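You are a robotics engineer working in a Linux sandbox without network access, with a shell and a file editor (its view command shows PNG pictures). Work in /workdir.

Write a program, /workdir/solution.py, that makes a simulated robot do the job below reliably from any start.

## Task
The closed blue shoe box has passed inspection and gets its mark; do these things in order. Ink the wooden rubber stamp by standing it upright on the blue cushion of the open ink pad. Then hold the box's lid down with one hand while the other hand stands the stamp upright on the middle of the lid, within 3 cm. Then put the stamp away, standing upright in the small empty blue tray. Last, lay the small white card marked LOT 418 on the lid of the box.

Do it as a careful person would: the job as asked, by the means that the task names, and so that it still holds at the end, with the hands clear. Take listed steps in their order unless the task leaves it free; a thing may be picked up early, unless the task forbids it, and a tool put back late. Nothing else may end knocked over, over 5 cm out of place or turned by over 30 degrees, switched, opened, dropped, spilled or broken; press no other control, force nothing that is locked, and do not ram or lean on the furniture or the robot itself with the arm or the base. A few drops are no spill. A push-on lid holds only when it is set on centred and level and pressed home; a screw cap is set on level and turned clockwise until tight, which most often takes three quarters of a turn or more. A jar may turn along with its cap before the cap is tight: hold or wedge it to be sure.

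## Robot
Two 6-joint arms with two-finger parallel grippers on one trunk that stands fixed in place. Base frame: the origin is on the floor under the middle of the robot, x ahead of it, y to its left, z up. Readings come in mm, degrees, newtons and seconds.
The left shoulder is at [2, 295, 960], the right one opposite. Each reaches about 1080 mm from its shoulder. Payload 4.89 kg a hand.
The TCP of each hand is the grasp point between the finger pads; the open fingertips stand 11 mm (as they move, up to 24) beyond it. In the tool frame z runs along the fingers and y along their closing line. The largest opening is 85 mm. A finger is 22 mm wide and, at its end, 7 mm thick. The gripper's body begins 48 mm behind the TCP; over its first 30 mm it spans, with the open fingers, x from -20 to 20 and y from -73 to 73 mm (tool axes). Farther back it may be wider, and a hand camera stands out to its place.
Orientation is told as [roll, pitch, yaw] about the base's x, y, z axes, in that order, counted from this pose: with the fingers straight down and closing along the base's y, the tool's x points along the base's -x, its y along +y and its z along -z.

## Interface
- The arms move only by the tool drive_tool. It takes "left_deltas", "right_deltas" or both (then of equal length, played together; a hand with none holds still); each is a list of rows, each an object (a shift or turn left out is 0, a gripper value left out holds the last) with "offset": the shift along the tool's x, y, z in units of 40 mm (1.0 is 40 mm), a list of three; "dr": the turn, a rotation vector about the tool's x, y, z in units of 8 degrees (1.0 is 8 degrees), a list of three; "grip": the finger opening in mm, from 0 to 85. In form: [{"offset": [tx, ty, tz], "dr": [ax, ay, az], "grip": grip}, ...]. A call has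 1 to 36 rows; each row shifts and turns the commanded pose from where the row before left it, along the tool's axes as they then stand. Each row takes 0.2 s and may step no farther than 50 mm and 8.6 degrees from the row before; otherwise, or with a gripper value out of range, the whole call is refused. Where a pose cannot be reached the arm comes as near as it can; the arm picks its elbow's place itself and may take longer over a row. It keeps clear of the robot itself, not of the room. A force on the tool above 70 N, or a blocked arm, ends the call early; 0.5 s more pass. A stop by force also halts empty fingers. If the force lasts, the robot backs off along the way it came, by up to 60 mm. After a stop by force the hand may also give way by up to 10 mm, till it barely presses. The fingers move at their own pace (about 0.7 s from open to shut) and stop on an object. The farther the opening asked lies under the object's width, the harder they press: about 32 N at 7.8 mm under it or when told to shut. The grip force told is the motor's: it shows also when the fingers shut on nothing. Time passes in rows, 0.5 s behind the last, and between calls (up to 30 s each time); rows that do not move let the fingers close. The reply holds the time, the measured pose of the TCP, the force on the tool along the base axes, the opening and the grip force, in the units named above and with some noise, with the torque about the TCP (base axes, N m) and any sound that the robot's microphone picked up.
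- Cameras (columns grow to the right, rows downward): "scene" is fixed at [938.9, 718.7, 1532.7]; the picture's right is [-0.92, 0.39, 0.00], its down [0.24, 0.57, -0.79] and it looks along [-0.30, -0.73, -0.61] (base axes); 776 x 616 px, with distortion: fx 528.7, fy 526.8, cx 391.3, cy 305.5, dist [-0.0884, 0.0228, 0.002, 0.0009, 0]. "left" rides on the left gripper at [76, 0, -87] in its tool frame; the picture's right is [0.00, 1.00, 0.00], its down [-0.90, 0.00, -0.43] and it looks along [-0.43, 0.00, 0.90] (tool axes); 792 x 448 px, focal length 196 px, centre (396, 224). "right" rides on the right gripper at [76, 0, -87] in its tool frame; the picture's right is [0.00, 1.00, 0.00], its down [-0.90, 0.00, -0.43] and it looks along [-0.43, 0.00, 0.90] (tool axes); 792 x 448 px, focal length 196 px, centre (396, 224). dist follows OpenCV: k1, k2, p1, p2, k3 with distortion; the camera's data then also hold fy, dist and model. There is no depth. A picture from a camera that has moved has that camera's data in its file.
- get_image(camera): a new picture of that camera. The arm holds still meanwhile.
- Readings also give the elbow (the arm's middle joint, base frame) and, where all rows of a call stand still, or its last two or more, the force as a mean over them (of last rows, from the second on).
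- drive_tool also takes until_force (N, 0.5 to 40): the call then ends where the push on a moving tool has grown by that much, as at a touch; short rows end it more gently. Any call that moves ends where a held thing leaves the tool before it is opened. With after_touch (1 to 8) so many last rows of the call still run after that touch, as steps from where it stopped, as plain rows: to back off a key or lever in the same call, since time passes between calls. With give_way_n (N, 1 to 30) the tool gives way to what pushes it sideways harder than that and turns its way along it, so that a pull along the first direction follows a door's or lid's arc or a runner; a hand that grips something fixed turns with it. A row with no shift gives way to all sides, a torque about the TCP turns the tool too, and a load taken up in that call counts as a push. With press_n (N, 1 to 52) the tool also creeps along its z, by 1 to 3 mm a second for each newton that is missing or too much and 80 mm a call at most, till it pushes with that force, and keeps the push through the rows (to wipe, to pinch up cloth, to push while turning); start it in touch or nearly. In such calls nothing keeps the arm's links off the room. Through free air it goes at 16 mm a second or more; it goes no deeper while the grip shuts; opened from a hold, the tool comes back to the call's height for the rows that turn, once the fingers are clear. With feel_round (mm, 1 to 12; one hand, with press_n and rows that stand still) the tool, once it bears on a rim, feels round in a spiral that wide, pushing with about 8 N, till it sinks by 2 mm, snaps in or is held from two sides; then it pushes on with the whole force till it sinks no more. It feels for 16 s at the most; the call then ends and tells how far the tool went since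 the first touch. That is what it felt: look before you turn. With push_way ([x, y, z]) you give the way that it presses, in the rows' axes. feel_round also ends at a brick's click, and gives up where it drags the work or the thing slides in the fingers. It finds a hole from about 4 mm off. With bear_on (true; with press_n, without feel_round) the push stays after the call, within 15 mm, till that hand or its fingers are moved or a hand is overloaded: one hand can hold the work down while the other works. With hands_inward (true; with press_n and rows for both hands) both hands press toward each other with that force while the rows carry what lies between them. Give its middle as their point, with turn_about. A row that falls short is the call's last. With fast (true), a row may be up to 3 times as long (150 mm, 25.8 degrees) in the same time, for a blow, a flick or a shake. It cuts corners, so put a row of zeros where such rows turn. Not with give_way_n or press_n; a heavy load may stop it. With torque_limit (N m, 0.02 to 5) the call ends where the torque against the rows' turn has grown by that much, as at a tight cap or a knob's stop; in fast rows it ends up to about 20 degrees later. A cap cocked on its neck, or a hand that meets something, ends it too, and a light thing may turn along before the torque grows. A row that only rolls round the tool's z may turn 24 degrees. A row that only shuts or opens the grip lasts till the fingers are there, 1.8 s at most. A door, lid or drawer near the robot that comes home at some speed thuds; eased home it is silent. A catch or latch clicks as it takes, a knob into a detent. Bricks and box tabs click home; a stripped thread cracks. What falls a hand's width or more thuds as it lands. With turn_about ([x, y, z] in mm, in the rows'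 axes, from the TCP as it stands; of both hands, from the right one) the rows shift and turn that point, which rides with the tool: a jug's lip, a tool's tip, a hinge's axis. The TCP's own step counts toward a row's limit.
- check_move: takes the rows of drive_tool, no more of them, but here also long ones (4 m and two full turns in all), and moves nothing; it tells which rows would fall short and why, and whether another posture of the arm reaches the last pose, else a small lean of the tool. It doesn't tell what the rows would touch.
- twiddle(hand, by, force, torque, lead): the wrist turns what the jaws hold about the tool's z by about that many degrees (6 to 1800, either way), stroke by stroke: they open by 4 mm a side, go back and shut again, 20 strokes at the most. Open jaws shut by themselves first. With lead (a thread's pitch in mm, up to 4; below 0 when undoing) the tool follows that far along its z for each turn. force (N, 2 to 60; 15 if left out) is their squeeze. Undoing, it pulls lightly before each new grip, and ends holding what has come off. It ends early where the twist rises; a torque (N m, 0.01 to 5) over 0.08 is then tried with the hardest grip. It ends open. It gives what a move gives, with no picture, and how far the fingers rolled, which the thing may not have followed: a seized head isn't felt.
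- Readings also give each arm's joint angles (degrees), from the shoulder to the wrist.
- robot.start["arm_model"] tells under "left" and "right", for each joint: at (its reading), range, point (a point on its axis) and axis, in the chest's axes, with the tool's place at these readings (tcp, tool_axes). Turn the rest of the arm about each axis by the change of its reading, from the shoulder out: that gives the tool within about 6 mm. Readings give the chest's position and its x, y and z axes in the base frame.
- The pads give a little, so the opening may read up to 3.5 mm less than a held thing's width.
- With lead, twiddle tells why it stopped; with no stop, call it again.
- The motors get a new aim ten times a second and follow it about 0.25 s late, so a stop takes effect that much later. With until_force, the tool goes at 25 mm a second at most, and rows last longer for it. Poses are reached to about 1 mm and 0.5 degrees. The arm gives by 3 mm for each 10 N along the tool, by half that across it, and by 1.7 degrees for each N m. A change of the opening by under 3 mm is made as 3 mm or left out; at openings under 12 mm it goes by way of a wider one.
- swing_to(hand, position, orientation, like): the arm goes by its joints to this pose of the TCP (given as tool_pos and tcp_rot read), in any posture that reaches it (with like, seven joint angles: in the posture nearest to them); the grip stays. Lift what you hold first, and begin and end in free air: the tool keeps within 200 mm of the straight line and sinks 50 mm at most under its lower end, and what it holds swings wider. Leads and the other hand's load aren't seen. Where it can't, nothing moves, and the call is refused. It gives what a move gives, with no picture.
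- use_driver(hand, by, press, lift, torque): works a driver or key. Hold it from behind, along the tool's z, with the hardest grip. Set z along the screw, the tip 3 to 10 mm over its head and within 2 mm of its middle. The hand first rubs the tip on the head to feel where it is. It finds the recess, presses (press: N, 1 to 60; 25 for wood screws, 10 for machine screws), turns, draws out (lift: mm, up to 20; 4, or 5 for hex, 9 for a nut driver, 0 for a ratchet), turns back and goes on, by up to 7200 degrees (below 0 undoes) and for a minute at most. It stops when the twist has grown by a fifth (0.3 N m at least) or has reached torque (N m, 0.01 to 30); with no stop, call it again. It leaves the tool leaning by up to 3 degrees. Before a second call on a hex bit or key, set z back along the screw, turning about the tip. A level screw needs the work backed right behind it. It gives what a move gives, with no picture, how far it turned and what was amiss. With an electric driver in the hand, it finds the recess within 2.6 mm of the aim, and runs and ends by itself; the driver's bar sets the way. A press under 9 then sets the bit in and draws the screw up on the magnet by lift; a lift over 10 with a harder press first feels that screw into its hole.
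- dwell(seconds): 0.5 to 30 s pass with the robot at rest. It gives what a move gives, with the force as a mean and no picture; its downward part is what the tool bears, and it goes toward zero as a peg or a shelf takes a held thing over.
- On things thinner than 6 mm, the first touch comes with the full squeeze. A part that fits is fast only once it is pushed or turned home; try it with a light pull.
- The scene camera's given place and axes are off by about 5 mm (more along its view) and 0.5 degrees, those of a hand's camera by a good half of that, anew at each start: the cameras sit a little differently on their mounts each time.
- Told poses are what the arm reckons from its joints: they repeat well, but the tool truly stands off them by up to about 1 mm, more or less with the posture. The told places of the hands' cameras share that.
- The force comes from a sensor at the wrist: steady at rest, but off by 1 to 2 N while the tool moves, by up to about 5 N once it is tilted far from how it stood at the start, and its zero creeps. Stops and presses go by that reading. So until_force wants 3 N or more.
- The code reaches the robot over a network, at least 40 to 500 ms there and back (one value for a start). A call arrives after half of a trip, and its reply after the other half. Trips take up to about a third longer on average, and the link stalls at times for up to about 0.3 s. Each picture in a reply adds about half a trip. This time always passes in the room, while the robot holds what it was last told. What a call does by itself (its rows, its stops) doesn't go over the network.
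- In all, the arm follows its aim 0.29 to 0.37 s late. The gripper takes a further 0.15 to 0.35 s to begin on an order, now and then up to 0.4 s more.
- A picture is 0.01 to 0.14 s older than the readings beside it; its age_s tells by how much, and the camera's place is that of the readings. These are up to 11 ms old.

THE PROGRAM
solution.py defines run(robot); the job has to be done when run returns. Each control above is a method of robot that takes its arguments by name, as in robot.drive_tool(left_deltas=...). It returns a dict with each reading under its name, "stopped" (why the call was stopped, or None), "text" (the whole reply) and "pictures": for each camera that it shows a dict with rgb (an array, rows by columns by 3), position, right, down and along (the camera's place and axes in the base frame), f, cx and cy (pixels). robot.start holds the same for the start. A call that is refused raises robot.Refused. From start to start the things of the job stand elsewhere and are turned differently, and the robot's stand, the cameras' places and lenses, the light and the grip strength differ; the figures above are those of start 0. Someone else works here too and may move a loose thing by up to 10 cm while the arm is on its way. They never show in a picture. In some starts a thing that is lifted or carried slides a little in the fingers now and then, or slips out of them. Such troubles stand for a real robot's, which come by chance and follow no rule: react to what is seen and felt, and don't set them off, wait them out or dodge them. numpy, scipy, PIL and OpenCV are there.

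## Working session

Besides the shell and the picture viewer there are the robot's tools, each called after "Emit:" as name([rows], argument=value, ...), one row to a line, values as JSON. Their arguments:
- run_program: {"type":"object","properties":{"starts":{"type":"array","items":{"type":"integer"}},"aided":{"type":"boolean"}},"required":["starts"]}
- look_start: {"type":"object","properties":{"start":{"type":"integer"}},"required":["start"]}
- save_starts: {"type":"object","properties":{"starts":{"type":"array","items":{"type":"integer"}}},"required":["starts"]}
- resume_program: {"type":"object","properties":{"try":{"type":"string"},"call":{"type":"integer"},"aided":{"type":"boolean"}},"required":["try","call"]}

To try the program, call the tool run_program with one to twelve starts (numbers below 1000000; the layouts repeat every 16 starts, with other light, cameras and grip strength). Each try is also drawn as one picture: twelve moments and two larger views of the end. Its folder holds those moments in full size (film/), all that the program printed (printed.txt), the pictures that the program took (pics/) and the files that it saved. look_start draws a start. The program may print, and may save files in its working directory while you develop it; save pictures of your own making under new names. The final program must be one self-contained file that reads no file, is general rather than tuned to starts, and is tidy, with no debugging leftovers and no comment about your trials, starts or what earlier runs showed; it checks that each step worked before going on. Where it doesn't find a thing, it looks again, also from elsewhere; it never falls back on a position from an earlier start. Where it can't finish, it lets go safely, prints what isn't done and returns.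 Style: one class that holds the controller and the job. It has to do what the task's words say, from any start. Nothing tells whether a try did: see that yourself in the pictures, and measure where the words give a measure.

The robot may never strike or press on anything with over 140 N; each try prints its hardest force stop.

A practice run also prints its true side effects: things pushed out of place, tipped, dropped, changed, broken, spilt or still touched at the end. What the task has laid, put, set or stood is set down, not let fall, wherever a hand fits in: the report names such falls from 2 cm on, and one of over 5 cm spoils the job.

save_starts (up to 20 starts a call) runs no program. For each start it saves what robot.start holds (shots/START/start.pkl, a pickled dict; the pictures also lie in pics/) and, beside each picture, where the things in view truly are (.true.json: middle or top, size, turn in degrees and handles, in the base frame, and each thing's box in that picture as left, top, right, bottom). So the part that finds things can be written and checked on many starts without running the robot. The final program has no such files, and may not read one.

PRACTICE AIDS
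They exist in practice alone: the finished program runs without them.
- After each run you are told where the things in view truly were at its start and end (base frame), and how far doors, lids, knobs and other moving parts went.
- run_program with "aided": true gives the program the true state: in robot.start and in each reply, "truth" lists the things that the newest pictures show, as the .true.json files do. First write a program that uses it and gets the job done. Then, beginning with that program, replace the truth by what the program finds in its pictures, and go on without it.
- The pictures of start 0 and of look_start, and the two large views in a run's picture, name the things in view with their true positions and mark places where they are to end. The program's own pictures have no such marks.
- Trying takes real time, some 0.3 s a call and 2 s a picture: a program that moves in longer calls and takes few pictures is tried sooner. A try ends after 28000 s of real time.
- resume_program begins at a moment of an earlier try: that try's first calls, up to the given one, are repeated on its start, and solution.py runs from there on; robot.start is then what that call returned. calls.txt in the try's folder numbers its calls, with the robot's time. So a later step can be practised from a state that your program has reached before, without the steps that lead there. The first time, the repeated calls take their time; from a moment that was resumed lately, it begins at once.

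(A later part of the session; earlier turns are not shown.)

View /tmp/m.png

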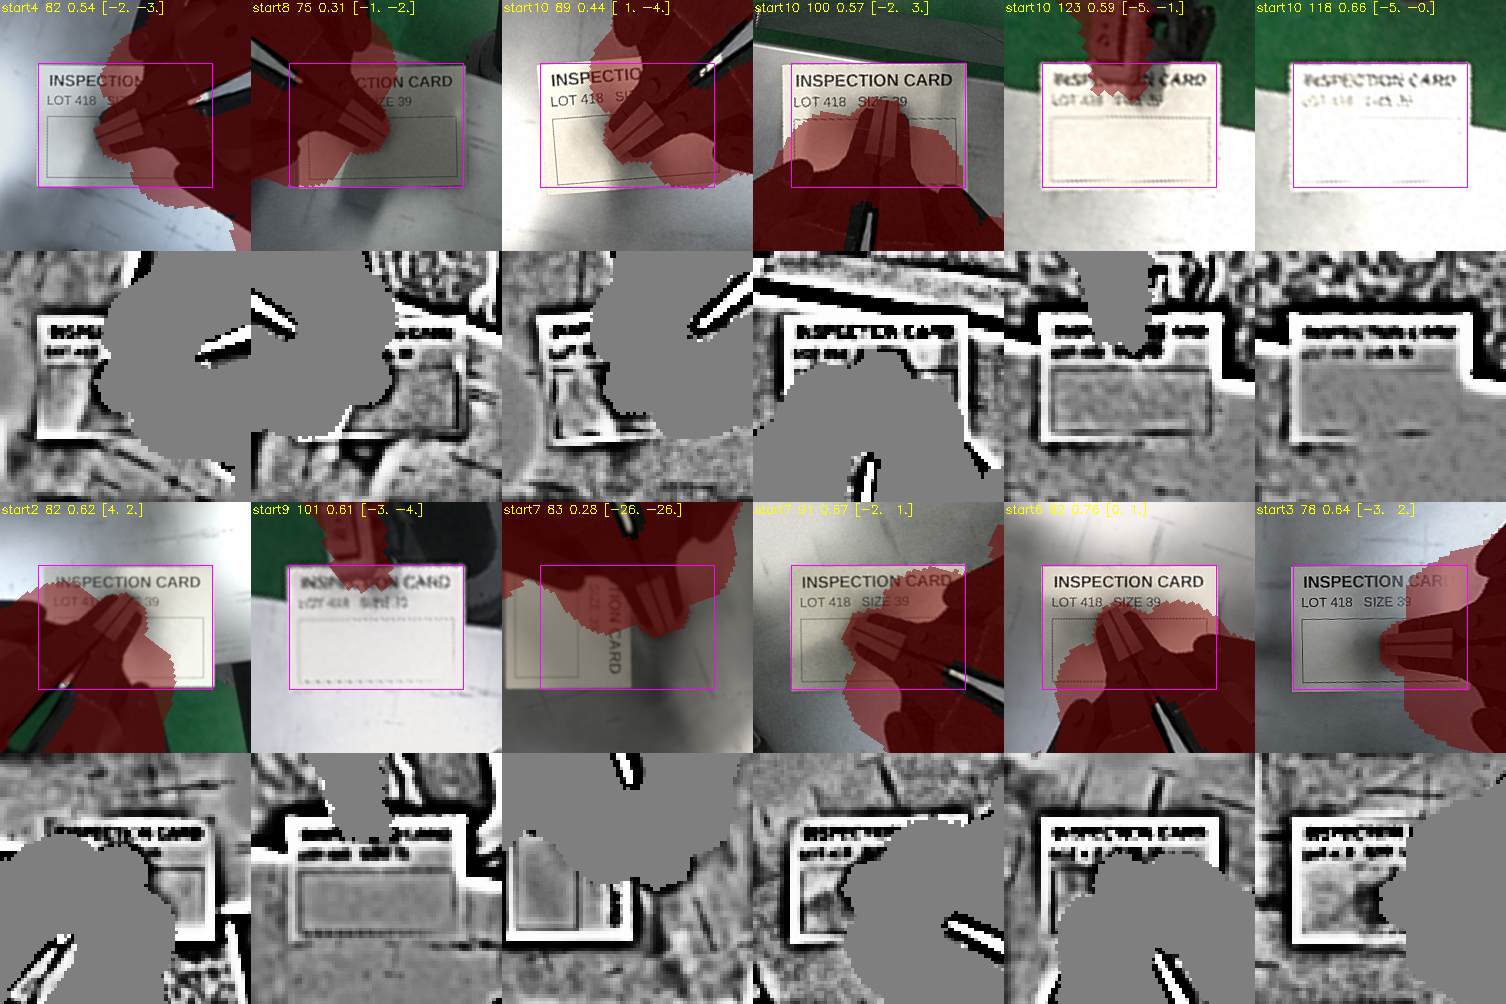

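```bash
cd /workdir; wc -l dev/main.py; sed -n 1,480p dev/main.py
```

```text
1373 dev/main.py
"""Ink the stamp, stamp the shoe box, put the stamp away and lay the card on the lid.

Lengths are in mm, angles in degrees, forces in N. A pose is a 4 x 4 matrix in the base frame;
the pose of a thing is that of the middle of its underside.
"""
from itertools import chain, product
from types import SimpleNamespace

import cv2
import numpy as np
from scipy.ndimage import map_coordinates
from scipy.optimize import minimize
from scipy.spatial.distance import cdist
from scipy.spatial.transform import Rotation

HANDS = ("left", "right")
OTHER = {"left": "right", "right": "left"}
SIDE = {"left": 1.0, "right": -1.0}
UP = np.array([0.0, 0.0, 1.0])
FINGERS_DOWN = np.diag([-1.0, 1.0, -1.0])
CAMERA = np.array([76.0, 0.0, -87.0])       # a hand camera's place in its tool frame
FREE_RAY = np.array([-0.22, 0.0, 0.975])    # its line of sight just past the fingertips
TIP = 24.0                                  # shut fingertips beyond the TCP

COUNTER = 860.0
BOX = (309.0, 219.0, 130.0)
TRAY = (128.0, 198.0, 30.0)
CUSHION = (100.0, 62.0, 14.0)
CARD = (105.0, 74.0, 1.0)
PLATE = (226.0, 332.0, 52.0)                # the green top of the needle detector
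BLOCK = (62.0, 30.0, 22.0)                  # the foot of the stamp
KNOB = np.array([0.0, 0.0, 62.0])
KNOB_RADIUS = 15.5
STANDING_HEIGHT = {"pad": CUSHION[2], "box": BOX[2], "tray": 3.0, "counter": 0.0}

MARGIN = 14.0                               # kept between a travelling arm and the things
ARM_GAP = 20.0                              # kept between the two arms on top of that
KNOB_OPENING = 62.0
FINGER_LAG = 3.0                            # by which a dragging fingertip trails its aim
GOOD_MATCH = 0.78                           # overlap of a silhouette with its colour in a picture
CARD_MATCH = 0.6                            # correlation of the card's face with a picture
MARGINAL = 1000.0                           # cost of a pose that leaves no room for corrections
TRIES = 8


def frame(place=(0.0, 0.0, 0.0), axes=np.eye(3)):
    pose = np.eye(4)
    pose[:3, :3], pose[:3, 3] = axes, place
    return pose


def turned(axis, degrees, place=(0.0, 0.0, 0.0)):
    return frame(place, Rotation.from_euler(axis, degrees, degrees=True).as_matrix())


def aimed(heading, lean, roll):
    """Tool leaning from straight down toward a heading; roll 0 has the camera underneath."""
    return turned("ZYZ", [heading, 180.0 - lean, roll])


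def moved(pose, shift):
    return frame(shift) @ pose


def apply(pose, points):
    return np.asarray(points) @ pose[:3, :3].T + pose[:3, 3]


def local(pose, points):
    return (np.asarray(points) - pose[:3, 3]) @ pose[:3, :3]


def apart(one, two):
    """Distance and angle between two poses."""
    cosine = (np.trace(one[:3, :3].T @ two[:3, :3]) - 1.0) / 2.0
    return np.linalg.norm(one[:3, 3] - two[:3, 3]), np.degrees(np.arccos(np.clip(cosine, -1, 1)))


def between(one, two, share):
    turn = Rotation.from_matrix(one[:3, :3].T @ two[:3, :3]).as_rotvec()
    return frame(one[:3, 3] + share * (two[:3, 3] - one[:3, 3]),
                 one[:3, :3] @ Rotation.from_rotvec(share * turn).as_matrix())


def level(way):
    """The level unit vector along a direction."""
    return np.append(way[:2], 0.0) / np.hypot(*way[:2])


def yaw_of(pose):
    return np.degrees(np.arctan2(pose[1, 0], pose[0, 0]))


def outline(size, height, per_side=6):
    """Points round a level rectangle, side by side."""
    corners = np.array([[1, 1], [-1, 1], [-1, -1], [1, -1], [1, 1]]) * size[:2] / 2.0
    flat = np.vstack([np.linspace(a, b, per_side, endpoint=False)
                      for a, b in zip(corners, corners[1:])])
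    return np.column_stack([flat, np.full(len(flat), height)])


def lattice(half, step):
    """A square of level points, as the rows and columns of a picture."""
    ticks = step * np.arange(-int(half / step), int(half / step) + 1)
    return np.stack([*np.meshgrid(ticks, ticks), np.zeros((len(ticks),) * 2)], axis=-1)


def ring(radius, height):
    angles = np.linspace(0.0, 2.0 * np.pi, 12, endpoint=False)
    return np.column_stack([radius * np.cos(angles), radius * np.sin(angles), np.full(12, height)])


# What is looked for: its colour, and its shape as convex clouds of points.
LOOKS = {
    "box": ("blue", [np.vstack([outline((301, 211), 0), outline(BOX, 94), outline(BOX, BOX[2])])]),
    "tray": ("blue", [np.vstack([outline(TRAY, 0), outline(TRAY, TRAY[2])])]),
    "pad": ("blue", [outline(CUSHION, CUSHION[2])]),
    "detector": ("green", [outline(PLATE, PLATE[2])]),
    "stamp": ("wood", [
        np.vstack([outline((58, 28), 5, 2), outline((58, 28), 18, 2)]),
        np.vstack([ring(6, 18), ring(6, 42)]),
        np.vstack([ring(6, 38)] + [ring(KNOB_RADIUS * np.cos(a), KNOB[2] + KNOB_RADIUS * np.sin(a))
                                   for a in np.radians([-30, 0, 25, 50, 75])])]),
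}
# The ways in which the stamp can rest on a level top: upright, on a side, on an end.
STAMP_RESTS = (frame(), turned("x", 90, (0, 39, 15.5)), turned("y", 108, (-39, 0, 35)))
STAMP_BALLS = np.array([(x, 0, 12, 15) for x in (-20, 0, 20)] + [(0, 0, 36, 9), (*KNOB, KNOB_RADIUS)])
# The card's face, painted in this order: middle, size and log brightness of paper, lines and frame.
CARD_PRINT = (((0, 0), CARD[:2], 0.0), ((0, 27), (94, 7), -0.25), ((-15, 14.5), (64, 5), -0.14),
              ((0, -13.5), (95, 36), -0.12), ((0, -13.5), (93, 34), 0.0))
CARD_BALLS = np.column_stack([outline(CARD, 0.5, 3), np.full(12, 0.5)])


class StampJob:
    """Controller of both arms, and the job that they do."""

    def __init__(self, robot):
        self.robot = robot
        self.readings = dict(robot.start)
        self.things = {}                        # name: pose, for all that has been found
        self.counter = None                     # on the counter's front edge, x pointing inward
        self.load = dict.fromkeys(HANDS)        # name and pose in the tool frame of what is held
        self.holder = None                      # the hand that is pressing on the lid
        self.free_force = np.zeros(3)           # what that hand felt before it pressed
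        self.read_arm_model()

    # ------------------------------------------------------------------ the job

    def run(self):
        steps = [("inking the stamp", lambda: self.stand_stamp("pad")),
                 ("stamping the lid", lambda: self.stand_stamp("box")),
                 ("putting the stamp away", lambda: self.stand_stamp("tray")),
                 ("laying the card on the lid", self.lay_card)]
        while steps and self.persist(*steps[0]):
            print("done:", steps.pop(0)[0])
        for hand in HANDS:
            self.persist(f"clearing the {hand} hand", lambda: self.clear_away(hand), tries=2)
        if steps:
            print("not done:", ", ".join(name for name, _ in steps))

    def persist(self, name, step, tries=TRIES):
        """Repeat a step until it goes through. Each step starts from what is seen and felt."""
        for _ in range(tries):
            try:
                step()
                return True
            except (RuntimeError, self.robot.Refused) as trouble:
                print(f"{name}: {trouble}")
        return False

    def clear_away(self, hand):
        self.empty_hands()
        self.release_lid()
        self.park(hand)

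    def empty_hands(self):
        """Set down whatever an unfinished move has left in a hand."""
        for hand in HANDS:
            if self.holds(hand, "stamp"):
                self.carry_stamp(hand, "counter")
            elif self.holds(hand, "card"):
                self.put_card_down(hand, "counter")

    # ------------------------------------------------------------------ the stamp

    def stand_stamp(self, station):
        """Stand the stamp on a station, by way of another one where one grip won't reach."""
        self.empty_hands()
        for _ in range(4):
            self.survey("box", "tray", "pad", "stamp")
            if station == "box" or self.station_of_stamp() != "box":
                self.release_lid()
            hand, grip, target = self.plan_transfer(station)
            if self.holder is None:
                self.park(OTHER[hand])
            self.pick_stamp(hand, grip)
            self.carry_stamp(hand, target)
            if target == station:
                return
        raise RuntimeError("the stamp does not get within reach of its place")

    def plan_transfer(self, station):
        """Choose the hand, its grip on the knob and the station to go to next."""
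        here = self.station_of_stamp()
        for target in (station, "pad", "counter"):
            if target != station and target == here:
                continue
            plans = [self.best_grip(hand, target) for hand in HANDS if hand != self.holder]
            for plan in sorted(filter(None, plans), key=lambda plan: plan.cost):
                if target != "box" or self.plan_hold(plan.hand, plan.placing) is not None:
                    return plan.hand, plan.grip, target
            if self.holder:
                self.release_lid()
                return self.plan_transfer(station)
        place = self.things.pop("stamp")[:3, 3]
        next(self.viewpoints(self.free_hands(place), place, (0, 45), 260.0), None)
        raise RuntimeError("no grip on the stamp is in reach")

    def best_grip(self, hand, target):
        """The cheapest free grip from which the stamp can be stood on the target, if any."""
        stamp, places = self.things["stamp"], self.stamp_places(target)
        grips = np.array([self.knob_grip(aimed(*angles)) for angles
                          in product(range(-180, 180, 10), range(10, 60, 5), (0, 180))])
        joints = self.solve(hand, grips, 1)
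        costs = (self.strain(joints) + self.strain(self.solve(hand, frame(25 * UP) @ grips, 1))
                 + 60.0 * np.hypot(grips[:, 0, 2], grips[:, 1, 2]) + 25.0 * (grips[:, 2, 0] < 0)
                 + 0.05 * np.abs(joints - self.joints(hand)).sum(axis=1))
        ignore = ("stamp",) if self.holder else ("stamp", "other arm")
        best, limit = None, MARGINAL
        for index in self.cheapest(costs):
            grip, cost = grips[index], costs[index]
            if cost >= limit:
                break
            reach_in = [grip @ frame(-back * UP) for back in (0, 35, 70)]
            if (self.gap(hand, reach_in, KNOB_OPENING, ignore) < 3
                    or self.ball_gap(self.hand_balls(grip, 2 * KNOB_RADIUS), stamp, STAMP_BALLS[:3]) < 2):
                continue
            placing = self.best_placing(hand, np.linalg.inv(grip) @ stamp, joints[index], places, limit - cost)
            if placing:
                limit = cost + placing[0]
                best = SimpleNamespace(cost=limit, hand=hand, grip=grip, placing=placing[1])
        return best

    def knob_grip(self, attitude):
        """Tool pose with the knob between the pads and the fingertips off the ground."""
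        knob = apply(self.things["stamp"], KNOB)
        axis = attitude[:3, 2]
        lowest = knob[2] + 22.0 * axis[2] - 11.0 * abs(attitude[2, 0])
        short = max(0.0, self.ground(knob) + 4.0 - lowest)
        return moved(attitude, knob + short * axis / axis[2])

    def stamp_places(self, target):
        """Upright poses that the stamp may take on a target, and their costs.

        lift leads to the pose to come down from; shared weighs the room left for the other hand.
        """
        if target == "counter":
            spots = self.free_spots(50.0)
        else:
            slack = {"pad": (0,), "box": (0, 8, 14), "tray": (0, 15)}[target]
            spots = [(moved(self.things[target], (-off * np.cos(a), -off * np.sin(a), 0)), 2.0 * off)
                     for off in slack for a in np.radians((-40, 0, 40) if off else (0,))]
        yaws = [(yaw, abs(skew)) for skew in (0, -4, 4, -8, 8) for yaw in (skew, 180 + skew)]
        if target != "pad":
            yaws = [(yaw, 0.0) for yaw in range(0, 360, 8)]
        turns = np.array([turned("z", yaw, STANDING_HEIGHT[target] * UP) for yaw, _ in yaws])
        return SimpleNamespace(
            poses=np.concatenate([spot @ turns for spot, _ in spots]),
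            costs=np.concatenate([cost + 3.0 * np.array([skew for _, skew in yaws]) for _, cost in spots]),
            lift=frame((TRAY[2] + 14.0 if target == "tray" else 24.0) * UP),
            shared=60.0 if target == "box" else 0.0)

    def best_placing(self, hand, in_hand, joints_before, places, limit=np.inf):
        """The cheapest free tool pose that stands the held stamp on one of the places, and its cost."""
        tools = places.poses @ np.linalg.inv(in_hand)
        joints = self.solve(hand, places.lift @ tools, 1)
        roll = np.abs(joints[:, 5] - joints_before[5])
        costs = (places.costs + self.strain(joints) + self.strain(self.solve(hand, tools, 1))
                 + 0.1 * roll + MARGINAL * (roll > 185) + places.shared * (1.0 + SIDE[hand] * tools[:, 1, 2]))
        best = None
        for index in self.cheapest(costs)[:40]:
            tool, cost = tools[index], costs[index]
            if cost >= limit:
                break
            gap = self.gap(hand, [tool, places.lift @ tool, tool @ frame(-70 * UP)], KNOB_OPENING,
                           ("stamp", "other arm"))
            cost += np.inf if gap < 2 else MARGINAL if gap < 10 else 2.0 * max(0.0, 25.0 - gap)
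            if cost < limit:
                best, limit = (cost, tool), cost
        return best

    def pick_stamp(self, hand, grip):
        """Close in on the knob by sight, grip it and lift the stamp."""
        self.travel(hand, grip @ frame(-70 * UP), KNOB_OPENING)
        self.confirm(hand, "stamp", 25.0)
        grip = self.knob_grip(frame(axes=grip[:3, :3]))
        self.glide(hand, grip @ frame(-40 * UP))
        self.glide(hand, grip, step=12)
        self.confirm(hand, "stamp", 6.0)
        self.set_fingers(hand, 0)
        stamp = self.things.pop("stamp")
        if abs(self.opening(hand) - 2 * KNOB_RADIUS) > 6:
            self.let_go(hand)
            raise RuntimeError("the fingers did not close on the knob")
        centring = local(self.pose(hand), apply(stamp, KNOB))[1]
        self.load[hand] = "stamp", frame((0, -centring, 0)) @ np.linalg.inv(self.pose(hand)) @ stamp
        self.glide(hand, self.raised(hand, self.pose(hand), 25.0), step=10)

    def carry_stamp(self, hand, target):
        """Stand the held stamp on the target, press it, let it go and see that it stands."""
        if not any(self.lower_stamp(hand, target) for _ in range(4)):
            raise RuntimeError(f"the {target} does not stay where it was seen")
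        if target in ("pad", "box"):
            self.press(hand, 6.0, [self.pose(hand)] * 5)
        standing = self.pose(hand) @ self.load[hand][1]
        ground = COUNTER + STANDING_HEIGHT[target]
        self.things["stamp"] = turned("z", yaw_of(standing), (*standing[:2, 3], ground))
        self.let_go(hand)
        if "stamp" not in self.look(hand):
            self.things.pop("stamp", None)
        self.survey("box", "tray", "pad", "stamp")
        if self.station_of_stamp() != target and target != "counter":
            raise RuntimeError(f"the stamp is not standing on the {target}")
        if target == "box" and not self.lid_is_held():
            raise RuntimeError("the lid was not held down")

    def lower_stamp(self, hand, target):
        """Bring the held stamp down on the target; False if the target has moved meanwhile."""
        self.release_lid()
        self.survey("box", "tray", "pad")
        station, places = self.things.get(target), self.stamp_places(target)
        placing = self.best_placing(hand, self.load[hand][1], self.joints(hand), places)
        if placing is None:
            raise RuntimeError(f"the {target} is out of reach in this grip")
        tool, hover = placing[1], places.lift @ placing[1]
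        self.make_way(OTHER[hand], self.sweep(hand, [tool, hover], KNOB_OPENING))
        aside = moved(hover, 30.0 * UP - 70.0 * level(tool[:3, 0]))
        peek = target == "pad" and self.gap(hand, [aside], self.opening(hand)) > MARGIN
        self.travel(hand, aside if peek else hover)
        if not self.unmoved(hand, target, station, 15.0):
            return False
        if target == "box":
            self.hold_lid(hand, tool)
            if not self.unmoved(hand, target, station, 20.0):
                return False
        if target != "counter":
            tool = moved(tool, self.things[target][:3, 3] - station[:3, 3])
            station, hover = self.things[target], places.lift @ tool
        self.travel(hand, hover)
        self.touch_down(hand, tool, 16.0)
        if self.unmoved(hand, target, station, 8.0):
            return True
        self.glide(hand, hover, step=10)
        return False

    def let_go(self, hand):
        self.load[hand] = None
        self.set_fingers(hand, KNOB_OPENING)
        self.glide(hand, self.pose(hand) @ frame(-70 * UP), step=15)

    def station_of_stamp(self):
        """The station on which the stamp stands properly, if any."""
        stamp = self.things["stamp"]
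        if stamp[2, 2] < np.cos(np.radians(10)):
            return None
        foot = apply(stamp, outline(BLOCK, 0, 1))
        for name, size in (("pad", np.add(CUSHION, 3)), ("tray", TRAY)):
            if np.all(np.abs(local(self.things[name], foot))[:, :2] < np.divide(size[:2], 2)):
                return name
        return "box" if np.hypot(*local(self.things["box"], stamp[:3, 3])[:2]) < 24 else None

    # ------------------------------------------------------------------ holding the lid

    def plan_hold(self, stamper, placing):
        """A pose for the other hand's shut fingers on the lid, well clear of the stamping arm."""
        hand = OTHER[stamper]
        stamping = [placing, moved(placing, 25 * UP), placing @ frame(-70 * UP)]
        keep_off = self.sweep(stamper, stamping, KNOB_OPENING)
        spots = apply(self.things["box"], outline(np.subtract(BOX, 56), BOX[2], 4))
        tools, costs = self.fingertip_poses(hand, spots, range(0, 70, 10))
        best, limit, ample = None, MARGINAL, 100.0
        for index in self.cheapest(costs):
            tool, cost = tools[index], costs[index]
            if cost >= limit:
                break
            room = self.ball_gap(self.sweep(hand, [tool, moved(tool, 50 * UP)], 0.0), frame(), keep_off)
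            cost += max(0.0, ample - room)
            if room > ARM_GAP + MARGIN and cost < limit and self.gap(
                    hand, [moved(tool, 15 * UP), moved(tool, 50 * UP)], 0.0, ("other arm",)) > 8:
                best, limit = tool, cost
        return best

    def hold_lid(self, stamper, placing):
        """Press on the lid with the hand that doesn't stamp."""
        hand, tool = OTHER[stamper], self.plan_hold(stamper, placing)
        if tool is None:
            raise RuntimeError("no place for the hand on the lid")
        self.travel(hand, moved(tool, 50 * UP), 0.0)
        self.confirm(hand, "box", 18.0)
        self.touch_down(hand, tool, 8.0)
        self.free_force = self.force(hand)
        self.holder = hand
        self.press(hand, 8.0, [self.pose(hand)] * 6, bear_on=True)
        if not self.lid_is_held():
            raise RuntimeError("the hand does not bear on the lid")

    def lid_is_held(self):
        if self.holder is None:
            return False
        self.note(self.robot.dwell(seconds=0.6))
        return self.force(self.holder)[2] - self.free_force[2] > 3.0

    def release_lid(self):
        hand, self.holder = self.holder, None
        if hand:
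            self.glide(hand, moved(self.pose(hand), 50 * UP), step=15)
            self.park(hand)

    def fingertip_poses(self, hand, spots, leans):
        """Tool poses with the shut fingertips on any of the spots, and their costs."""
        attitudes = [aimed(*angles) for angles in product(range(-180, 180, 15), leans, (0, 180))
                     if angles[1] or angles[2]]
        tools = np.array([moved(tool, spot - apply(tool, (-11 * np.sign(round(tool[2, 0], 3)), 0, TIP)))
                          for spot in spots for tool in attitudes])
        joints = self.solve(hand, frame(50 * UP) @ tools, 1)
        return tools, (self.strain(joints) + self.strain(self.solve(hand, tools, 1))
                       + 60.0 * np.hypot(tools[:, 0, 2], tools[:, 1, 2])
                       + 0.05 * np.abs(joints - self.joints(hand)).sum(axis=1))

    # ------------------------------------------------------------------ the card

    def lay_card(self):
        self.empty_hands()
        self.release_lid()
        for _ in range(6):
            self.survey("box", "tray", "pad")
            self.find_card()
            if self.card_is_on_lid():
                return
            pinch = self.plan_pinch(self.things["card"])
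            if pinch is None:
                self.slide_card()
            else:
                self.pinch_card("right", pinch)
                self.put_card_down("right", "box")
        raise RuntimeError("the card is not on the lid yet")

    def card_is_on_lid(self):
        corners = local(self.things["box"], apply(self.things["card"], outline(CARD, 0, 1)))
        return corners[:, 2].min() > BOX[2] - 5 and np.all(np.abs(corners[:, :2]) < np.divide(BOX[:2], 2))

    def overhang(self, card):
        """How far the card sticks out over the counter's edge, in line with its middle."""
        outward = np.abs(self.counter[:3, 0] @ card[:3, :2]) + 1e-6
        return np.min(np.divide(CARD[:2], 2) / outward) - local(self.counter, card[:3, 3])[0]

    def plan_pinch(self, card, like=None):
        """A free pose of the level right hand with its pads above and below the overhang."""
        if card[2, 3] > COUNTER + 5 or self.overhang(card) < 18:
            return None
        along = local(self.counter, card[:3, 3])[1]
        tools = np.array([self.counter @ frame((-3 - 11 * abs(np.sin(np.radians(heading))), along, 1.5))
                          @ aimed(heading, 90, roll) @ frame(-TIP * UP)
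                          for heading, roll in product(range(-10, 35, 5), (90, -90))])
        costs = (self.strain(self.solve("right", tools, -1)) + 60.0 * np.abs(tools[:, :3, 2] @ self.counter[:3, 1])
                 + 10.0 * (tools[:, 1, 0] < 0))
        if like is not None:
            costs += [10.0 * apart(like, tool)[1] for tool in tools]
        for index in self.cheapest(costs):
            tool = tools[index]
            way = [tool @ frame(-70 * UP), tool, moved(tool, 30 * UP), moved(tool, 90 * UP)]
            if self.gap("right", way, 30.0, ("counter", "other arm"), -1) > 10:
                return tool
        return None

    def plan_slide(self):
        """Hand, tool pose on the card, and the card's next stop (counter frame) toward the edge."""
        card = self.things["card"]
        now = local(self.counter, card[:3, 3]) * (1, 1, 0)
        edge_depth = np.clip(self.overhang(card) + now[0] - 34.0, 13.0, 24.0)
```

```bash
cd /workdir; sed -n 480,930p dev/main.py
```

```text
        edge_depth = np.clip(self.overhang(card) + now[0] - 34.0, 13.0, 24.0)
        spot = card[:3, 3] + 7.0 * self.counter[:3, 0] + CARD[2] * UP
        poses = {}
        for hand in HANDS:
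            tools, costs = self.fingertip_poses(hand, [spot], range(0, 45, 10))
            sights = tools[:, :3, :3] @ (TIP * UP - CAMERA)
            slants = np.degrees(np.arccos(-sights[:, 2] / np.linalg.norm(sights, axis=1)))
            poses[hand] = tools[self.cheapest(costs + 4.0 * np.maximum(0.0, np.abs(slants - 43.0) - 10.0))[:80]]
        ends = [np.array([edge_depth, now[1] + side, 0.0]) for side in sorted(range(-300, 301, 20), key=abs)]
        ends = [end for end in ends if self.plan_pinch(moved(card, self.counter[:3, :3] @ (end - now))) is not None]
        ways = [[end] for end in ends] + [[np.array([now[0], end[1], 0.0]), end] for end in ends]
        rim = self.placed(card, np.column_stack([outline(CARD, 5.0), np.zeros(24)]))
        for spare, way in product((8.0, -3.0, -np.inf), ways):
            stops = [self.counter[:3, :3] @ (stop - now) for stop in (now, *way)]
            shifts = np.vstack([np.linspace(a, b, 7)[1:] for a, b in zip(stops, stops[1:])])
            swept = np.vstack([self.placed(frame(shift), rim) for shift in shifts])
            if self.room_gap(swept, ("counter",)) < min(spare, self.room_gap(rim, ("counter",)) - 1.0):
                continue
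            for rank, hand in product(range(80), HANDS):
                for tool in poses[hand][rank:rank + 1]:
                    path = [moved(tool, shift) for shift in (0 * UP, 50 * UP, *shifts[1::2], stops[-1] + 50 * UP)]
                    if self.gap(hand, path, 0.0, ("counter", "other arm")) > 10:
                        return hand, tool, way[0]
        raise RuntimeError("no free way for the card to the counter's edge")

    def slide_card(self):
        """Draw the card toward the counter's edge with the shut fingertips, stage by stage."""
        hand, tool, goal = self.plan_slide()
        way = [tool, moved(tool, apply(self.counter, goal) - self.things["card"][:3, 3]), moved(tool, 50 * UP)]
        self.make_way(OTHER[hand], self.sweep(hand, way, 0.0))
        self.travel(hand, way[-1], 0.0)
        grasp = tool[:3, 3] - self.things["card"][:3, 3]
        self.touch_down(hand, tool, 6.0)
        for _ in range(5):
            if not self.see_card(hand):
                break
            start, card = self.pose(hand), self.things["card"]
            shift = (apply(self.counter, goal) - card[:3, 3]) * (1, 1, 0)
            distance = np.linalg.norm(shift)
            if distance < 4.0 or np.linalg.norm(start[:3, 3] - card[:3, 3] - grasp) > 20.0:
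                break
            shift *= 1.0 if distance < 36.0 else 1.0 - 18.0 / distance
            end = moved(start, shift + FINGER_LAG * level(shift))
            self.press(hand, 5.0, [start] * 3 + self.straight(start, end, 9.0) + [end])
            self.things["card"] = moved(card, shift)
        self.glide(hand, moved(self.pose(hand), 50 * UP), step=15)

    def pinch_card(self, hand, tool):
        """Take the overhanging card by its faces while the other hand watches, and lift it."""
        watcher, inward = OTHER[hand], self.counter[:3, 0]
        lifts = [8.0 * UP, 14.0 * inward + 24.0 * UP, 35.0 * inward + 85.0 * UP]
        way = [tool @ frame(-70 * UP), tool, moved(tool, lifts[-1]), moved(tool, 200 * UP)]
        keep_off = self.sweep(hand, way, 30.0, -1)
        self.park(watcher)
        self.travel(hand, way[0], 30.0, flip=-1)
        self.find_card([watcher], keep_off)
        card, tool = self.things["card"], self.plan_pinch(self.things["card"], tool)
        if tool is None or apart(tool, way[1])[0] > 25 or apart(tool, way[1])[1] > 12:
            raise RuntimeError("the card has moved")
        self.glide(hand, tool @ frame(-70 * UP))
        self.glide(hand, tool @ frame(-45 * UP))
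        self.feel(hand, tool @ frame(8 * UP))
        tool = moved(self.pose(hand) @ frame(-3 * UP), (tool[2, 3] - self.pose(hand)[2, 3]) * UP)
        self.glide(hand, tool)
        if not self.see_card(watcher) or apart(card, self.things["card"])[0] > 8:
            self.glide(hand, tool @ frame(-70 * UP))
            raise RuntimeError("the card is not between the fingers")
        self.set_fingers(hand, 0)
        self.load[hand] = "card", np.linalg.inv(self.pose(hand)) @ self.things.pop("card")
        for lift in lifts:
            self.glide(hand, moved(tool, lift), step=12)
        if not self.sees_held_card(hand, watcher):
            for lift in (*lifts[1::-1], 0 * UP):
                self.glide(hand, moved(tool, lift), step=12)
            self.load[hand] = None
            self.set_fingers(hand, 30.0)
            self.glide(hand, tool @ frame(-70 * UP))
            raise RuntimeError("the card did not come along")

    def sees_held_card(self, hand, watcher):
        """Look for the card in the fingers, and note how it sits there."""
        expected = self.pose(hand) @ self.load[hand][1]
        for _ in chain([watcher], self.viewpoints([watcher], expected[:3, 3], (20, 55))):
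            view = self.snap(watcher)
            card = self.match_card(view, expected, 24.0, 0.7)
            if card is not None and card[:3, 2] @ (view.place - card[:3, 3]) > 100:
                self.load[hand] = "card", np.linalg.inv(self.pose(hand)) @ card
                return True
        return False

    def put_card_down(self, hand, target):
        """Rest the card's far edge on the target, then lower its near edge and slip out."""
        in_hand = self.load[hand][1]
        if self.pose(OTHER[hand])[0, 3] > 450:
            self.park(OTHER[hand])
        for _ in range(3):
            self.survey("box")
            station = self.things.get(target)
            tool, slipped = self.plan_laying(hand, in_hand, target)
            self.travel(hand, moved(tool, 18 * UP), flip=-1)
            if self.unmoved(hand, target, station, 15.0):
                break
        else:
            raise RuntimeError(f"the {target} does not stay where it was seen")
        self.feel(hand, tool)
        card = self.pose(hand) @ in_hand
        self.load[hand] = None
        self.set_fingers(hand, 12.0)
        path = self.straight(self.pose(hand), slipped, 5.0, 2.0)
        self.follow(hand, path, np.linspace(15.0, 36.0, len(path)))
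        back = -level(slipped[:3, 2])
        self.glide(hand, moved(slipped, 45.0 * back), step=8)
        self.glide(hand, moved(slipped, 75.0 * back + 60.0 * UP), step=15)
        self.things["card"] = turned("z", yaw_of(card), (*card[:2, 3], COUNTER + STANDING_HEIGHT[target]))

    def plan_laying(self, hand, in_hand, target):
        """Tool poses with the card's far edge on the target, and with the lower fingertip on it."""
        ground = COUNTER + STANDING_HEIGHT[target]
        spots = self.free_spots(80.0) if target == "counter" else [(self.things[target], 0.0)]
        roll = 90.0 * np.sign(self.pose(hand)[:3, 1] @ aimed(0, 90, 90)[:3, 1])
        plans = []
        for (spot, cost), heading, dip in product(spots, range(-20, 65, 10), (26, 29, 32, 36)):
            attitude = aimed(heading, 90 - dip, roll)
            corners = apply(attitude @ in_hand, outline(CARD, 0, 1))
            tool = moved(attitude, np.append(spot[:2, 3] - corners[:, :2].mean(axis=0),
                                             ground + 2.0 - corners[:, 2].min()))
            steep = aimed(heading, 45, roll)
            tip = apply(tool, TIP * UP) - 16.0 * aimed(heading, 90, roll)[:3, 2]
            tip[2] = ground + 4.0
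            slipped = moved(steep, tip - apply(steep, (0, -25.0 * np.sign(steep[2, 1]), TIP - 2)))
            strain = self.strain(self.solve(hand, np.array([tool, slipped]), -1)).sum()
            plans.append((cost + strain + 3.0 * dip + 0.2 * abs(heading), tool, slipped))
        for index in self.cheapest(np.array([plan[0] for plan in plans])):
            _, tool, slipped = plans[index]
            if min(self.gap(hand, [tool], 12.0, ("other arm", "load"), -1),
                   self.gap(hand, [moved(slipped, 2 * UP)], 36.0, ("other arm", "load"), -1)) > 3:
                return tool, slipped
        raise RuntimeError(f"no way to lay the card on the {target}")

    # ------------------------------------------------------------------ finding things

    def survey(self, *names):
        """Make sure that these things are known, looking from further places until they are."""
        def missing():
            return [name for name in names if name not in self.things]

        if self.counter is None:
            for hand in HANDS:
                self.counter = self.find_edge(self.snap(hand))
                if self.counter is not None:
                    break
            else:
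                raise RuntimeError("the counter's edge is not seen")
        for camera in HANDS if missing() and self.things else ():
            self.look(camera)
            if not missing():
                return
        for place, slant in self.search_places(missing()):
            for hand in self.viewpoints(self.free_hands(place), place, slant, 430.0, 1):
                self.look(hand)
            if not missing():
                return
        if missing():
            raise RuntimeError("not found: " + ", ".join(missing()))

    def search_places(self, names):
        """Places to look at: the middle of the counter, hints of the scene camera, then all along."""
        if not names:
            return
        yield apply(self.counter, (200, 100, 0)), (0, 25)
        scene = self.snap("scene")
        for name in names:
            hint = None if name in self.things else self.search(scene, name)
            if hint is not None:
                yield hint[:3, 3], (0, 25)
        for slant, depth, along in product(((0, 25), (25, 45)), (150, 350), (-250, 300, 0, -500)):
            yield apply(self.counter, (depth, along, 0)), slant

    def free_hands(self, place):
        """The hands that may be moved for a look, the nearer one first."""
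        hands = HANDS if place[1] > -100 else HANDS[::-1]
        return [hand for hand in hands if hand != self.holder and not self.load[hand]]

    def viewpoints(self, hands, place, slant, distance=330.0, count=4, keep_off=None):
        """Bring a hand camera to different places with a free view of a place; yields the hand."""
        attitudes = np.array([aimed(*angles) for angles
                              in product(range(-180, 180, 15), range(0, 70, 10), (0, 180))])
        rays = attitudes[:, :3, :3] @ FREE_RAY
        slants = np.degrees(np.arccos(-rays[:, 2]))
        tools = attitudes.copy()
        tools[:, :3, 3] = place - distance * rays - attitudes[:, :3, :3] @ CAMERA
        for hand in hands:
            joints = self.solve(hand, tools, 1)
            costs = (self.strain(joints) + 0.1 * np.abs(joints - self.joints(hand)).sum(axis=1)
                     + 40.0 * np.abs(tools[:, :3, 1] @ self.counter[:3, 0])
                     + 0.5 * np.abs(slants - np.mean(slant)) + 20.0 * (tools[:, 2, 0] < 0) * (hand == "left"))
            costs[(slants < slant[0]) | (slants > slant[1])] = np.inf
            used = []
            for index in self.cheapest(costs):
                tool, ray = tools[index], rays[index]
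                if len(used) == count:
                    break
                if any(ray @ earlier > np.cos(np.radians(22)) for earlier in used):
                    continue
                sight = np.column_stack([place - np.linspace(70, distance, 8)[:, None] * ray, np.full(8, 15.0)])
                if self.gap(hand, [tool], 85.0) < 25 or min(
                        self.room_gap(sight, ("counter",)),
                        self.ball_gap(sight, frame(), self.current_balls(OTHER[hand]))) < 0:
                    continue
                if keep_off is not None and self.ball_gap(
                        self.balls(hand, tool, joints[index], 85.0), frame(), keep_off) < ARM_GAP + 25:
                    continue
                used.append(ray)
                if self.flip(hand) < 0:
                    self.park(hand)
                path = self.route(hand, tool, 1)
                if path is not None:
                    self.follow(hand, path)
                    yield hand

    def look(self, hand):
        """Take a picture and bring all that it shows up to date; returns the names of those."""
        view = self.snap(hand)
        held = [load[0] for load in self.load.values() if load]
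        return [name for name in LOOKS if name not in held and self.track(view, name)]

    def track(self, view, name):
        """Find a thing where it was, else near by, else anywhere; forget it if its place is empty."""
        known = self.things.get(name)
        if known is None:
            pose = self.search(view, name)
        elif name == "detector" or np.linalg.norm(known[:3, 3] - view.place) > 650:
            return False
        else:
            fit = self.fit(view, name, known, pull=1.0)
            pose = fit.pose if fit.seen > 0.25 and fit.match > GOOD_MATCH else self.search(view, name, known)
            if pose is None and fit.seen > 0.5 and fit.match < 0.5:
                del self.things[name]
                pose = self.search(view, name)
        if pose is not None:
            self.things[name] = pose
        return pose is not None

    def unmoved(self, hand, name, pose, slack):
        """Look whether a station is still where it was."""
        if name == "counter":
            return True
        self.look(hand)
        return name in self.things and self.displacement(name, pose) < slack

    def confirm(self, hand, name, slack):
        """Give the attempt up unless a thing is seen where it was."""
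        pose = self.things[name]
        if name not in self.look(hand):
            self.things.pop(name, None)
        if name not in self.things or self.displacement(name, pose) > slack:
            raise RuntimeError(f"the {name} is not where it was seen")

    def displacement(self, name, pose):
        """How far a thing now is from an earlier pose, counting a turn by its outline."""
        points = np.vstack(LOOKS[name][1])
        return np.linalg.norm(apply(pose, points) - apply(self.things[name], points), axis=1).mean()

    def search(self, view, name, near=None):
        """Fit a thing to each patch of its colour in a picture; the best good pose, or None."""
        colour, parts = LOOKS[name]
        middle = np.vstack(parts).mean(axis=0)
        patches = (view.colours[colour] > 0.5) & ~self.claimed(view, name)
        count, _, stats, centres = cv2.connectedComponentsWithStats(
            cv2.morphologyEx(patches.astype(np.uint8), cv2.MORPH_OPEN, np.ones((3, 3))))
        rests = STAMP_RESTS if name == "stamp" else [frame()]
        heights = sorted(STANDING_HEIGHT.values()) if name == "stamp" else [0.0]
        fits = []
        for index, rest, height in product(range(1, count), rests, heights):
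            centre = apply(rest, middle)
            place = self.on_plane(view, centres[index], COUNTER + height + centre[2])
            depth, along, _ = local(self.counter, place)
            if not (-30 < depth < 560 and abs(along) < 900):
                continue
            if near is not None and np.linalg.norm(place[:2] - near[:2, 3]) > 150:
                continue
            if name == "stamp" and self.ground(place) != COUNTER + height:
                continue
            guesses = [turned("z", yaw, place) @ moved(rest, -centre)
                       for yaw in range(0, 180 if rest[2, 2] > 0.9 else 360, 30)]
            area = sum(cv2.contourArea(cv2.convexHull(np.float32(self.project(view, apply(guesses[0], part)))))
                       for part in parts)
            if 0.25 < stats[index, cv2.CC_STAT_AREA] / max(area, 1.0) < 4.0:
                rough = [self.fit(view, name, guess, effort=25) for guess in guesses]
                fits += [self.fit(view, name, fit.pose) for fit in sorted(rough, key=lambda f: -f.match)[:2]]
        fits = [fit for fit in fits if fit.match > GOOD_MATCH and fit.seen > (0.85 if name == "stamp" else 0.55)]
        return max(fits, key=lambda fit: fit.match + 0.04 * fit.pose[2, 2]).pose if fits else None

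    def claimed(self, view, name):
        """The pixels that belong to the larger blue things."""
        mask = np.zeros(view.depth.shape, np.uint8)
        for other in {"tray": ("box",), "pad": ("box", "tray")}.get(name, ()):
            if other in self.things:
                self.draw(mask, view.matrix, other, self.things[other])
        return cv2.dilate(mask, np.ones((7, 7))) > 0

    def fit(self, view, name, guess, pull=0.0, effort=160):
        """Shift and turn a thing on its ground until its silhouette covers its colour best.

        pull holds it to the guess in directions that the picture leaves open. The result tells
        the pose, how well the silhouette matches and what share of it is in sight.
        """
        colour, parts = LOOKS[name]
        points = np.vstack(parts)
        middle, radius = apply(guess, points.mean(axis=0)), np.ptp(points, axis=0).max() / 2.0
        pixels = self.project(view, apply(guess, points))
        size = np.array(view.depth.shape[::-1])
        within = np.all((pixels >= 0) & (pixels < size), axis=1)
        if within.mean() < 0.2:
            return SimpleNamespace(pose=guess, match=0.0, seen=0.0)
        span = np.ptp(np.clip(pixels, 0, size), axis=0).max()
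        low = np.maximum(pixels.min(axis=0) - 0.4 * span, 0)
        high = np.minimum(pixels.max(axis=0) + 0.4 * span, size)
        zoom = 180.0 / (high - low).max()
        crop = np.array([[zoom, 0, -zoom * low[0]], [0, zoom, -zoom * low[1]], [0, 0, 1]])
        extent = tuple(int(value) + 1 for value in zoom * (high - low))
        matrix = crop @ view.matrix

        def cut(image):
            return cv2.warpAffine(image.astype(np.float32), crop[:2], extent, borderMode=cv2.BORDER_REPLICATE)

        distance = np.linalg.norm(apply(guess, points) - view.place, axis=1).max()
        coloured = cut(view.colours[colour])
        visible = 1.0 - cut((view.arms < distance) | (view.stamp & (name != "stamp")))
        if name in ("stamp", "pad"):
            visible = np.maximum(visible, coloured)
        if name != "box":
            visible *= 1.0 - cut((view.box < distance - 2.0 * radius) | self.claimed(view, name))
        evidence = (2.0 * coloured - 1.0) * visible

        def pose_at(values):
            angle = values[2] / radius
            cos, sin = np.cos(angle), np.sin(angle)
            turn = np.array([[cos, -sin, 0], [sin, cos, 0], [0, 0, 1]])
            return frame(middle - turn @ middle + (values[0], values[1], 0), turn) @ guess

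        def silhouette(values):
            return self.draw(np.zeros(extent[::-1], np.uint8), matrix, name, pose_at(values))

        area = max(1.0, silhouette(np.zeros(3)).sum())

        def cost(values):
            return (-cv2.sumElems(evidence * silhouette(values))[0] / area
                    + 0.03 * pull * np.linalg.norm(values) / radius)

        best = minimize(cost, np.zeros(3), method="Nelder-Mead", options={
            "initial_simplex": np.vstack([np.zeros(3), 0.2 * radius * np.eye(3)]),
            "maxfev": effort, "xatol": 0.2, "fatol": 1e-3}).x
        inside = silhouette(best)
        around = cv2.dilate(inside, np.ones((15, 15))) - inside
        shown = (visible * inside).sum()
        match = (coloured * visible * inside).sum() / (shown + (coloured * visible * around).sum() + 1.0)
        return SimpleNamespace(pose=pose_at(best), match=match, seen=within.mean() * shown / max(1, inside.sum()))

    @staticmethod
    def draw(mask, matrix, name, pose):
        for part in LOOKS[name][1]:
            rays = apply(pose, part) @ matrix[:, :3].T + matrix[:, 3]
            rays = rays[rays[:, 2] > 15.0]
            if len(rays) > 2:
                cv2.fillConvexPoly(mask, cv2.convexHull(np.int32(16 * rays[:, :2] / rays[:, 2:])), 1, shift=4)
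        return mask

    def find_edge(self, view, near=None):
        """The counter's front edge: the long step from the dark floor or front to the light top."""
        if near is None:
            base, depths, yaws, half = frame((650, 0, COUNTER)), np.arange(-200, 200.0), np.arange(-10, 10.1, 0.5), 450
        else:
            base, depths, yaws, half = moved(self.counter, near * self.counter[:3, 1]), np.arange(-14, 14, 0.5), [0], 200
        gap = 5.0 if near is None else 3.0
        grid = np.array(list(product(depths, np.linspace(-half, half, 61), [0.0]))).reshape(len(depths), -1, 3)
        best = 0.2, None
        for yaw in yaws:
            line = base @ turned("z", yaw)
            inner, outer = (self.sample(view, view.light, apply(moved(line, sign * gap * line[:3, 0]), grid))
                            for sign in (1, -1))
            steps = np.clip(inner - outer, 0, 1.5)
            scores = np.nansum(steps, axis=1) / np.maximum(np.isfinite(steps).sum(axis=1), 20)
            if scores.max() > best[0]:
                peak = np.maximum(scores - 0.75 * scores.max(), 0) * (np.abs(depths - depths[scores.argmax()]) < 2 * gap)
                best = scores.max(), line @ frame((peak @ depths / peak.sum(), -(near or 0.0), 0))
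        return best[1]

    def find_card(self, hands=None, keep_off=None):
        """Find the card, looking from a slant that keeps the counter's glare off it."""
        if any(self.see_card(hand) for hand in hands or HANDS):
            return
        if "card" not in self.things:
            hint = self.search_card(self.snap("scene"))
            if hint is not None:
                self.things["card"] = hint
        places = [apply(self.counter, (depth, along, 0)) for depth, along in product((80, 280), (50, 300, -200))]
        for place in [self.things["card"][:3, 3]] if "card" in self.things else places:
            for hand in self.viewpoints(hands or self.free_hands(place), place, (30, 58), keep_off=keep_off):
                if self.see_card(hand):
                    return
        self.things.pop("card", None)
        raise RuntimeError("the card is not seen")

    def see_card(self, hand):
        """Bring the card and the counter's edge beside it up to date; True if seen from close by."""
        view = self.snap(hand)
        card = self.match_card(view, self.things["card"], 24.0, 0.5) if "card" in self.things else None
        if card is None:
            card = self.search_card(view)
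        if card is None:
            return False
        self.things["card"] = card
        if np.linalg.norm(card[:3, 3] - view.place) > 480:
            return False
        depth, along, height = local(self.counter, card[:3, 3])
        edge = self.find_edge(view, along)
        if edge is not None:
            self.counter = edge
        return edge is not None or depth > 70 or height > 5

    def search_card(self, view):
        """The card anywhere on the counter or on the lid."""
        card = self.match_card(view, self.counter @ frame((230, 50, 0)), 480.0, 0.95)
        if card is not None and local(self.counter, card[:3, 3])[0] > -10:
            return card
        if "box" in self.things:
            card = self.match_card(view, self.things["box"] @ frame(BOX[2] * UP), 170.0, 0.95)
            if card is not None and self.ground(card[:3, 3]) == COUNTER + BOX[2]:
                return card
        return None

    def match_card(self, view, plane, reach, share):
        """The place within reach on a plane whose outline and print are most like the card's.

        share is how much of the card has to be in sight for a full score.
        """
        step = 2.0
        grid, patch = lattice(reach + 80.0, step), lattice(76.0, step)
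        flat = self.sample(view, view.white, apply(plane, grid))
        known, detail = np.isfinite(flat).astype(np.float32), self.detail(flat)
        paper = np.nan_to_num(self.sample(view, view.colours["paper"], apply(plane, grid))).astype(np.float32)
        fine = lattice(76.0, 0.5)
        face = np.full(fine.shape[:2], -0.35)
        for middle, size, shade in CARD_PRINT:
            face[np.all(np.abs(fine[..., :2] - middle) <= np.divide(size, 2), axis=-1)] = shade
        pattern = self.detail(cv2.GaussianBlur(face, (0, 0), 3.0)[::4, ::4])
        used = np.all(np.abs(patch[..., :2]) < np.divide(CARD[:2], 2) + 8.0, axis=-1)
        inner = np.all(np.abs(patch[..., :2]) < np.divide(CARD[:2], 2) - 4.0, axis=-1)
        half = len(patch) // 2
        likely = cv2.blur(paper, (25, 25))[half:-half, half:-half] > 0.6 * share - 0.15
```

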